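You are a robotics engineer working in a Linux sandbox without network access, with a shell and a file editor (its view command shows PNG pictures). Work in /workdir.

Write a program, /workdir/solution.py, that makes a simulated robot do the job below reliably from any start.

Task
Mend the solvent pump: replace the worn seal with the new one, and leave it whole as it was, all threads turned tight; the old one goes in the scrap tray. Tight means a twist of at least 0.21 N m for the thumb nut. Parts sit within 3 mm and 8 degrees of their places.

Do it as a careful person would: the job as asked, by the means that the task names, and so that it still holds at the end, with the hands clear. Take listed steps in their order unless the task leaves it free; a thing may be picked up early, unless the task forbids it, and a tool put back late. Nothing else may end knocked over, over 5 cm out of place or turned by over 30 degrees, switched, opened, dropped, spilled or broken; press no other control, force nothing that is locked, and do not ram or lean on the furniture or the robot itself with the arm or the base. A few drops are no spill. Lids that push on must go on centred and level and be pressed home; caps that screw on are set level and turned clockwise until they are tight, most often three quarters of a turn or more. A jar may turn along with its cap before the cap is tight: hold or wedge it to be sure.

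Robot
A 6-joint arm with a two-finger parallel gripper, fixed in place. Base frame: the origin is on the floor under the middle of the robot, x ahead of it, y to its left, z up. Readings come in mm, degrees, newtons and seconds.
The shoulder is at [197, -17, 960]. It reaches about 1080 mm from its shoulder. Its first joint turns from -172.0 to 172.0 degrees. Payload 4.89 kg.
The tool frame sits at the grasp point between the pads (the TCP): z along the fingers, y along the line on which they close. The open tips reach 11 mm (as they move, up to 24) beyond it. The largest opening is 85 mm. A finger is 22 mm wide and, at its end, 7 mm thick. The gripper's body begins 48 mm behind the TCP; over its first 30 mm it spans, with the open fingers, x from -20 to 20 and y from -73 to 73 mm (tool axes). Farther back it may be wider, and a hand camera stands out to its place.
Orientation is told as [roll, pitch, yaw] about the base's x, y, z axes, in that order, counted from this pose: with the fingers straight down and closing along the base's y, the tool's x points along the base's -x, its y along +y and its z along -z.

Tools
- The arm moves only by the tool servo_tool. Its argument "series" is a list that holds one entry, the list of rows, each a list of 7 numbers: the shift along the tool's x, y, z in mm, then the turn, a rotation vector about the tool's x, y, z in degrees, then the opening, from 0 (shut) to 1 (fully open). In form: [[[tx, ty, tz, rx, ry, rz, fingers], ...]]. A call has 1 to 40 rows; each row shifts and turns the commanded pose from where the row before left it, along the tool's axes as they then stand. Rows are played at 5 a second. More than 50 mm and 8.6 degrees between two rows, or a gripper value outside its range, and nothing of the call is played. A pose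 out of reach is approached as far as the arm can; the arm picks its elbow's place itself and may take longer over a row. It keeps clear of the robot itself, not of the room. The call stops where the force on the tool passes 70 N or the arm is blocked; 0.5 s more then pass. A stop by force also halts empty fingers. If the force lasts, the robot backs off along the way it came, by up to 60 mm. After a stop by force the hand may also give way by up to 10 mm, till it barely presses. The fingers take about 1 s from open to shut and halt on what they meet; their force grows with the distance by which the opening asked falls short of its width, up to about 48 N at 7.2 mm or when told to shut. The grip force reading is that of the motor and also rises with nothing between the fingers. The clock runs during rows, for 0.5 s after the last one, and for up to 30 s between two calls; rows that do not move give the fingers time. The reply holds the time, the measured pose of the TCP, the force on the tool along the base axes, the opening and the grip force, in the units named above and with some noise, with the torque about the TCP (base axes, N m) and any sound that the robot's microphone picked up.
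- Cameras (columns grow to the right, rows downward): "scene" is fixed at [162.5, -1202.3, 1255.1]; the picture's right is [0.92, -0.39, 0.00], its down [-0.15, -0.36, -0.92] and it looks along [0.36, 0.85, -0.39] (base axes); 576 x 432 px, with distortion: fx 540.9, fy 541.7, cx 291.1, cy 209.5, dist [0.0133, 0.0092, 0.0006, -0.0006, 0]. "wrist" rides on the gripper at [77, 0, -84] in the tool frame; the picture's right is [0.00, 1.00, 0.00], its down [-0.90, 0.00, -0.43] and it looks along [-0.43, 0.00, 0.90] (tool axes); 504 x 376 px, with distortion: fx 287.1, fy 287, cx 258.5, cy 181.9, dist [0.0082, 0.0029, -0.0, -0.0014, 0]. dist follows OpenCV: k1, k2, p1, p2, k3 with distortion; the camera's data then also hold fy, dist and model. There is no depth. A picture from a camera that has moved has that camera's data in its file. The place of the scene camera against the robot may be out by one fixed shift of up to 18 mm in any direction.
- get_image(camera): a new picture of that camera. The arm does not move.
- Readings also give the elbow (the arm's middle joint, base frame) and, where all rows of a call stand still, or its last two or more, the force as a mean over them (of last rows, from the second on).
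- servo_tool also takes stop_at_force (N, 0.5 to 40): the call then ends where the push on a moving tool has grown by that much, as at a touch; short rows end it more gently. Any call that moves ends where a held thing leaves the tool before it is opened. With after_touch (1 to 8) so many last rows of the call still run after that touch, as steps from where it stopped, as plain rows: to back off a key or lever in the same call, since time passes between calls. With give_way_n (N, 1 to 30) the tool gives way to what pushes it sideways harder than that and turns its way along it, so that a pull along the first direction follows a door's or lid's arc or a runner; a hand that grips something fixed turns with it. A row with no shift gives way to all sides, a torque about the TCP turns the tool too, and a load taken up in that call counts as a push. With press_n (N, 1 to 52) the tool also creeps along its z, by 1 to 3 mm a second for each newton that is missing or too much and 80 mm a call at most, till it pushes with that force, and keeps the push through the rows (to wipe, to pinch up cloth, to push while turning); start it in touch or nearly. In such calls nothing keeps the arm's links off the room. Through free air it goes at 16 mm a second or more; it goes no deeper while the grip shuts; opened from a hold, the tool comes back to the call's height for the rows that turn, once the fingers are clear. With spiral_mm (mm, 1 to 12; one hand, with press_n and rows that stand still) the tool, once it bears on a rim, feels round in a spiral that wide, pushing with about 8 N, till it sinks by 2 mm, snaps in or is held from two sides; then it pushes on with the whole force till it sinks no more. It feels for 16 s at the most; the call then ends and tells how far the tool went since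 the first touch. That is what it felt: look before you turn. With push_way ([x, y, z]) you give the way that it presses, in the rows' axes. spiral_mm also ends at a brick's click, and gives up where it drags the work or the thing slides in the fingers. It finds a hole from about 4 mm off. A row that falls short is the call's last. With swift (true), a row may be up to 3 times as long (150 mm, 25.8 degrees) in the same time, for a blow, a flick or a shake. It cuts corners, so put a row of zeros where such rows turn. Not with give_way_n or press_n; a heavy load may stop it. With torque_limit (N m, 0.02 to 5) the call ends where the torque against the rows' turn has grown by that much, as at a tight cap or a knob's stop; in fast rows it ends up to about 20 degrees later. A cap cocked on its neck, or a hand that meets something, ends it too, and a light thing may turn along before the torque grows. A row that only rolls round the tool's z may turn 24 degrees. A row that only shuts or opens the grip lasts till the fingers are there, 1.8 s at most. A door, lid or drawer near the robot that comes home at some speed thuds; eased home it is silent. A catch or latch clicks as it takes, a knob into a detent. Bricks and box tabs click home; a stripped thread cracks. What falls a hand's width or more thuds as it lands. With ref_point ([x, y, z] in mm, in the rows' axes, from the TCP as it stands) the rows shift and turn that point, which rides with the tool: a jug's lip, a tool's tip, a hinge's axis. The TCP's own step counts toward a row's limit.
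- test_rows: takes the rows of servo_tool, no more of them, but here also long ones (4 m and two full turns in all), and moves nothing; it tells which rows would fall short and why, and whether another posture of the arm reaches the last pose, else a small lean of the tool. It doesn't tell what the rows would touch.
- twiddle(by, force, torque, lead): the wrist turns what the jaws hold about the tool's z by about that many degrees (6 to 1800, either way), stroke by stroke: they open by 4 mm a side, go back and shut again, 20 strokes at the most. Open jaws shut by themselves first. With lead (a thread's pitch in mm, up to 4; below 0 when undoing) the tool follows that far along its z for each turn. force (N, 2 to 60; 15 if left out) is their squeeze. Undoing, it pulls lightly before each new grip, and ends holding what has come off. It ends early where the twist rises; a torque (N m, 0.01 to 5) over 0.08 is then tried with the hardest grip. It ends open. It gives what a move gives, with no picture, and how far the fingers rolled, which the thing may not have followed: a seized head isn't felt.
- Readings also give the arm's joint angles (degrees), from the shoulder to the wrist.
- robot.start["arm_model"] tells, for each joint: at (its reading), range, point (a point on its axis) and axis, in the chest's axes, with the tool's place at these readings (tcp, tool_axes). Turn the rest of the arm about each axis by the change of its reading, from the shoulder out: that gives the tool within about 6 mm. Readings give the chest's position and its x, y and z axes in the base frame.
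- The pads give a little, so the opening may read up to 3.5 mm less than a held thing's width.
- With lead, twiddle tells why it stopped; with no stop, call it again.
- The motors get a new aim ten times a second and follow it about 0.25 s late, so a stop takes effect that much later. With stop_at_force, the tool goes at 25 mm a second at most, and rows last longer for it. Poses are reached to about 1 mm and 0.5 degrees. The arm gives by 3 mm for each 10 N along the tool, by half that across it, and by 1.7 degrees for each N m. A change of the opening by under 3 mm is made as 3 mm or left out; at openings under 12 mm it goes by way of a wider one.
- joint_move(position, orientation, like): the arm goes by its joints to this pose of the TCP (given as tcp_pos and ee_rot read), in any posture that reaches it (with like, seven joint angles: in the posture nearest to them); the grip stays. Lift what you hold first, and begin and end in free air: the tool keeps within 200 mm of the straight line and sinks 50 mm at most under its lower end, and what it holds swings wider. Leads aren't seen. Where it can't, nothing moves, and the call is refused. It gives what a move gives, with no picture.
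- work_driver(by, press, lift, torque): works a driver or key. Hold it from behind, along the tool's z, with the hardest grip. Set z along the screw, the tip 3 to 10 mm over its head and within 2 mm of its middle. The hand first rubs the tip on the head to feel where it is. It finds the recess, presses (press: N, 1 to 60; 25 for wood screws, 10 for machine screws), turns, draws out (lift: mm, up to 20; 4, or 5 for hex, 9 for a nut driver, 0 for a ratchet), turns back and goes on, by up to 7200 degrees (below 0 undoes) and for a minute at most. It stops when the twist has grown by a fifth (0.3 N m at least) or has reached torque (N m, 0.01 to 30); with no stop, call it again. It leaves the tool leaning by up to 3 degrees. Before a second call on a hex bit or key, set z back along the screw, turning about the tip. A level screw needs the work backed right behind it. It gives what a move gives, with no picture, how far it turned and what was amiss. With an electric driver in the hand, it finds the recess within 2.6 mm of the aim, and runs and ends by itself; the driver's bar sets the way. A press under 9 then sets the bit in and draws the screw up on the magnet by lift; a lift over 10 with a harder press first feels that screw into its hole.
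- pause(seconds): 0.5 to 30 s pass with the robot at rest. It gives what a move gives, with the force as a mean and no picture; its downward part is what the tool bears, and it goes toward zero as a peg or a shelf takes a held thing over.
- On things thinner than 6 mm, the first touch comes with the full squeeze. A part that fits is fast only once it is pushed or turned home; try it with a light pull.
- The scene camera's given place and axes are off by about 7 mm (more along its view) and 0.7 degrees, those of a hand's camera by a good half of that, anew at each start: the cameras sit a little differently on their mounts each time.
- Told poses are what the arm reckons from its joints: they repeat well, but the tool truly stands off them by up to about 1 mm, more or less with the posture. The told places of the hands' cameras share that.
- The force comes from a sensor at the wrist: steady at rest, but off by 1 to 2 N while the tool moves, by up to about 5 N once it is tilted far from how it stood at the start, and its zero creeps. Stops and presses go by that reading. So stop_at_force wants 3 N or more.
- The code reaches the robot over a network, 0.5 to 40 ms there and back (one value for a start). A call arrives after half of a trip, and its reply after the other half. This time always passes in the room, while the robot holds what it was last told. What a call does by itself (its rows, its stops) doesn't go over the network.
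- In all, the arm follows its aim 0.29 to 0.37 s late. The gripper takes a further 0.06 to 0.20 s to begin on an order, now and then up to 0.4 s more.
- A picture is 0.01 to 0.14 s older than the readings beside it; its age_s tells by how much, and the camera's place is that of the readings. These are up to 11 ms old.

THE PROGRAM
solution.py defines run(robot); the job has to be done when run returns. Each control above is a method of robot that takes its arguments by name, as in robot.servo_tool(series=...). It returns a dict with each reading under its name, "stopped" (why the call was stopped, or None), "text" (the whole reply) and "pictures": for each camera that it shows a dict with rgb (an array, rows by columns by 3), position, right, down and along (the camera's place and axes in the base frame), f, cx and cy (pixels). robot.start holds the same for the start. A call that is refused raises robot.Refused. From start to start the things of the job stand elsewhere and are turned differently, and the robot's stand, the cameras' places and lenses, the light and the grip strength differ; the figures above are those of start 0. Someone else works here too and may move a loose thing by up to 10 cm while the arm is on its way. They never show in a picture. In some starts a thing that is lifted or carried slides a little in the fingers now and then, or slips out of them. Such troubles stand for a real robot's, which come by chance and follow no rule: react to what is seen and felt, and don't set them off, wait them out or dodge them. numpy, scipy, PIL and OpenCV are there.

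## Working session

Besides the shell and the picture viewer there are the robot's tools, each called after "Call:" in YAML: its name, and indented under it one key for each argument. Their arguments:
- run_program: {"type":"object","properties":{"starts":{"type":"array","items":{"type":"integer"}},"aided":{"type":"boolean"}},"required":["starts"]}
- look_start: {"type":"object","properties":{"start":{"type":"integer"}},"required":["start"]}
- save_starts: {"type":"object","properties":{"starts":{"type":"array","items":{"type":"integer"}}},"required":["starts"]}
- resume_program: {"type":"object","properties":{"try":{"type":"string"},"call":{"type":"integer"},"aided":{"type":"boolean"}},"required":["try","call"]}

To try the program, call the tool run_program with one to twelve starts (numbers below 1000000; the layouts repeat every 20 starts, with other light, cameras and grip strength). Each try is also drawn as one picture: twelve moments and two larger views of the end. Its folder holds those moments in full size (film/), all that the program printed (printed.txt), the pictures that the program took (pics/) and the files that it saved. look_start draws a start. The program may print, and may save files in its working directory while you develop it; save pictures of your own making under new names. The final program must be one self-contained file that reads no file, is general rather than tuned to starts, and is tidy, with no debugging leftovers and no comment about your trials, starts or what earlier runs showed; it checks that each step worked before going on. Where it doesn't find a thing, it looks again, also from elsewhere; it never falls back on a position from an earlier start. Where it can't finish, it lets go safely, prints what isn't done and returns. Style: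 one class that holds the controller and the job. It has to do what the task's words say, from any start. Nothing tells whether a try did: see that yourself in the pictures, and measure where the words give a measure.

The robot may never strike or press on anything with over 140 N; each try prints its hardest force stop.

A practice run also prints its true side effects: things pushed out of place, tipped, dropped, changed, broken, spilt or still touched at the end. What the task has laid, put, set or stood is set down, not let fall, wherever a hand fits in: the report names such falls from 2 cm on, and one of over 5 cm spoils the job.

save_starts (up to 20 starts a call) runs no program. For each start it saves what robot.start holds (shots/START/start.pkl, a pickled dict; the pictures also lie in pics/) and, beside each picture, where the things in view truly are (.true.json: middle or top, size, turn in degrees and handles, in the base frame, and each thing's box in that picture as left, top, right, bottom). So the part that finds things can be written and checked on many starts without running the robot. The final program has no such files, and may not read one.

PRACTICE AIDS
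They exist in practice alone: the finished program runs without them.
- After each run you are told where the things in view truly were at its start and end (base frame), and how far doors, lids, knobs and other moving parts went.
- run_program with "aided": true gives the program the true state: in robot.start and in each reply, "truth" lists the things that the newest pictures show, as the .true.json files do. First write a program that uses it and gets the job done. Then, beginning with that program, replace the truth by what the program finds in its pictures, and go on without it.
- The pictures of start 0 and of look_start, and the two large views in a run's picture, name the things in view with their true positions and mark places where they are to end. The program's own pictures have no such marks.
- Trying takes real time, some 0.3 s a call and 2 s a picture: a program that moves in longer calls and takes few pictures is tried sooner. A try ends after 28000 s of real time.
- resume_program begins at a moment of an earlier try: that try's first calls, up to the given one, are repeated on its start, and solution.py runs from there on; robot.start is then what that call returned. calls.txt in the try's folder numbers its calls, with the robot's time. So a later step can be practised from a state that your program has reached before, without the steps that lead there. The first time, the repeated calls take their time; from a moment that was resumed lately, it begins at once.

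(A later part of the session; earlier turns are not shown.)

View /tmp/seals.png

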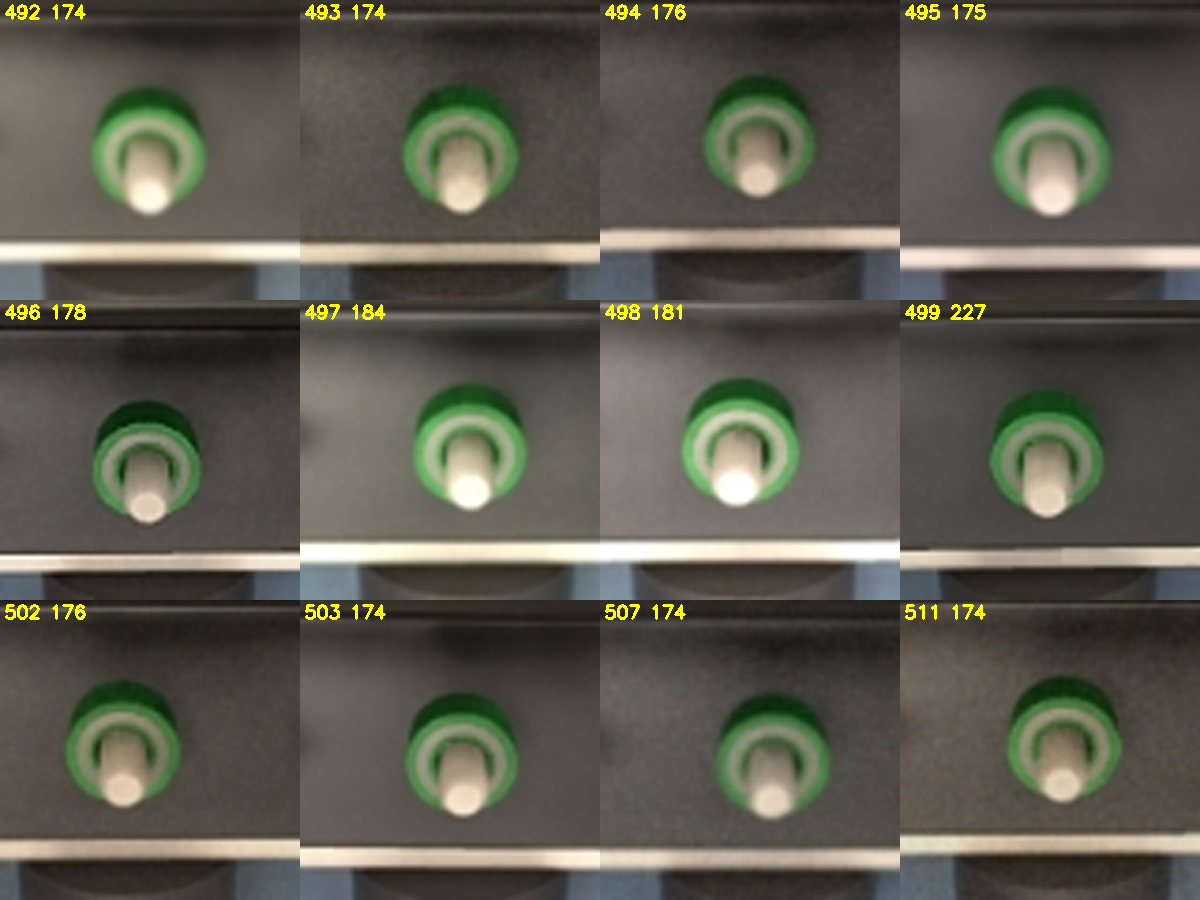

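Call:
resume_program:
  try: "031_start494"
  call: 260
  aided: true

```text
start 494: the program ran to its end; ended at 659 s after 24 calls; force stops 0; side effects: none; picture: runs/032_start494/film.png
truly, at the start (base frame, mm): new seal middle [686.0, -196.0, 746.0], turned 172.0 degrees; pump head middle [565.0, -300.0, 831.0], turned -90.0 degrees; clamp bar middle [565.0, -300.0, 846.0], turned -90.0 degrees; thumb nut middle [565.0, -253.0, 860.0], turned -90.0 degrees; thumb nut middle [565.0, -347.0, 860.0], turned -90.0 degrees; scrap top [642.0, -495.0, 744.0], turned -113.0 degrees
truly, at the end (base frame, mm): pump head middle [565.0, -300.0, 831.0], turned -90.0 degrees; clamp bar middle [565.0, -301.0, 846.0], turned -91.0 degrees; thumb nut middle [565.0, -253.0, 860.0], turned 135.0 degrees; thumb nut middle [565.0, -347.0, 860.0], turned 43.0 degrees; worn seal middle [641.0, -495.0, 750.0], turned 0.0 degrees; scrap top [642.0, -495.0, 744.0], turned -113.0 degrees; scrap tray middle [642.0, -495.0, 752.0], turned -113.0 degrees; pump leaflet middle [910.0, -320.0, 873.0], turned -104.0 degrees
true yaws before [43.0, 136.0]
right thumb nut twist per 1 deg step [0.26, 0.24, 0.28] true yaws after [43.0, 136.0]
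left thumb nut twist per 1 deg step [0.25, 0.28] true yaws after [43.0, 135.0]
```

Call:
resume_program:
  try: "031_start502"
  call: 442
  aided: true

```text
start 502: the program ran to its end; ended at 1090 s after 26 calls; force stops 0; side effects: none; picture: runs/033_start502/film.png
truly, at the start (base frame, mm): new seal middle [447.0, -232.0, 746.0], turned -41.0 degrees; pump head middle [515.0, -450.0, 831.0], turned -90.0 degrees; clamp bar middle [515.0, -450.0, 846.0], turned -90.0 degrees; thumb nut middle [515.0, -403.0, 860.0], turned -90.0 degrees; thumb nut middle [515.0, -497.0, 860.0], turned -90.0 degrees; scrap top [738.0, -695.0, 744.0], turned -79.0 degrees
truly, at the end (base frame, mm): pump head middle [515.0, -450.0, 831.0], turned -86.0 degrees; clamp bar middle [515.0, -450.0, 846.0], turned -90.0 degrees; thumb nut middle [515.0, -403.0, 860.0], turned 169.0 degrees; thumb nut middle [515.0, -497.0, 860.0], turned 163.0 degrees; worn seal middle [734.0, -693.0, 750.0], turned -46.0 degrees; scrap top [738.0, -695.0, 744.0], turned -79.0 degrees; pump leaflet middle [759.0, -356.0, 873.0], turned -77.0 degrees
true yaws before [163.0, 170.0]
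right thumb nut twist per 1 deg step [0.15, 0.17, 0.27, 0.28] true yaws after [163.0, 170.0]
left thumb nut twist per 1 deg step [0.21, 0.27, 0.32] true yaws after [163.0, 169.0]
```

```bash
cd /workdir; cp dev/src.py solution.py; cmp solution.py runs/030_start480/solution.py && cmp solution.py runs/031_start511/solution.py && echo identical; tail -4 solution.py
cat runs/03[01]_*/printed.txt | sed -E 's/(right |left )?thumb nut|clamp bar|pump head|worn seal|new seal/PART/' | sort | uniq -c; grep -l "slipped out" runs/03[01]_*/printed.txt | wc -l
```

```text
identical


def run(robot):
    PumpMender(robot).mend()
      1 Setback: something lies where the PART was to go.
      4 Setback: the PART is no longer where it was.
     11 Setback: the PART slipped out of the fingers.
      2 Setback: the fingers did not close on the PART.
      1 Setback: the fingers met something on their way to the PART.
     24 The pump is mended.
8
```

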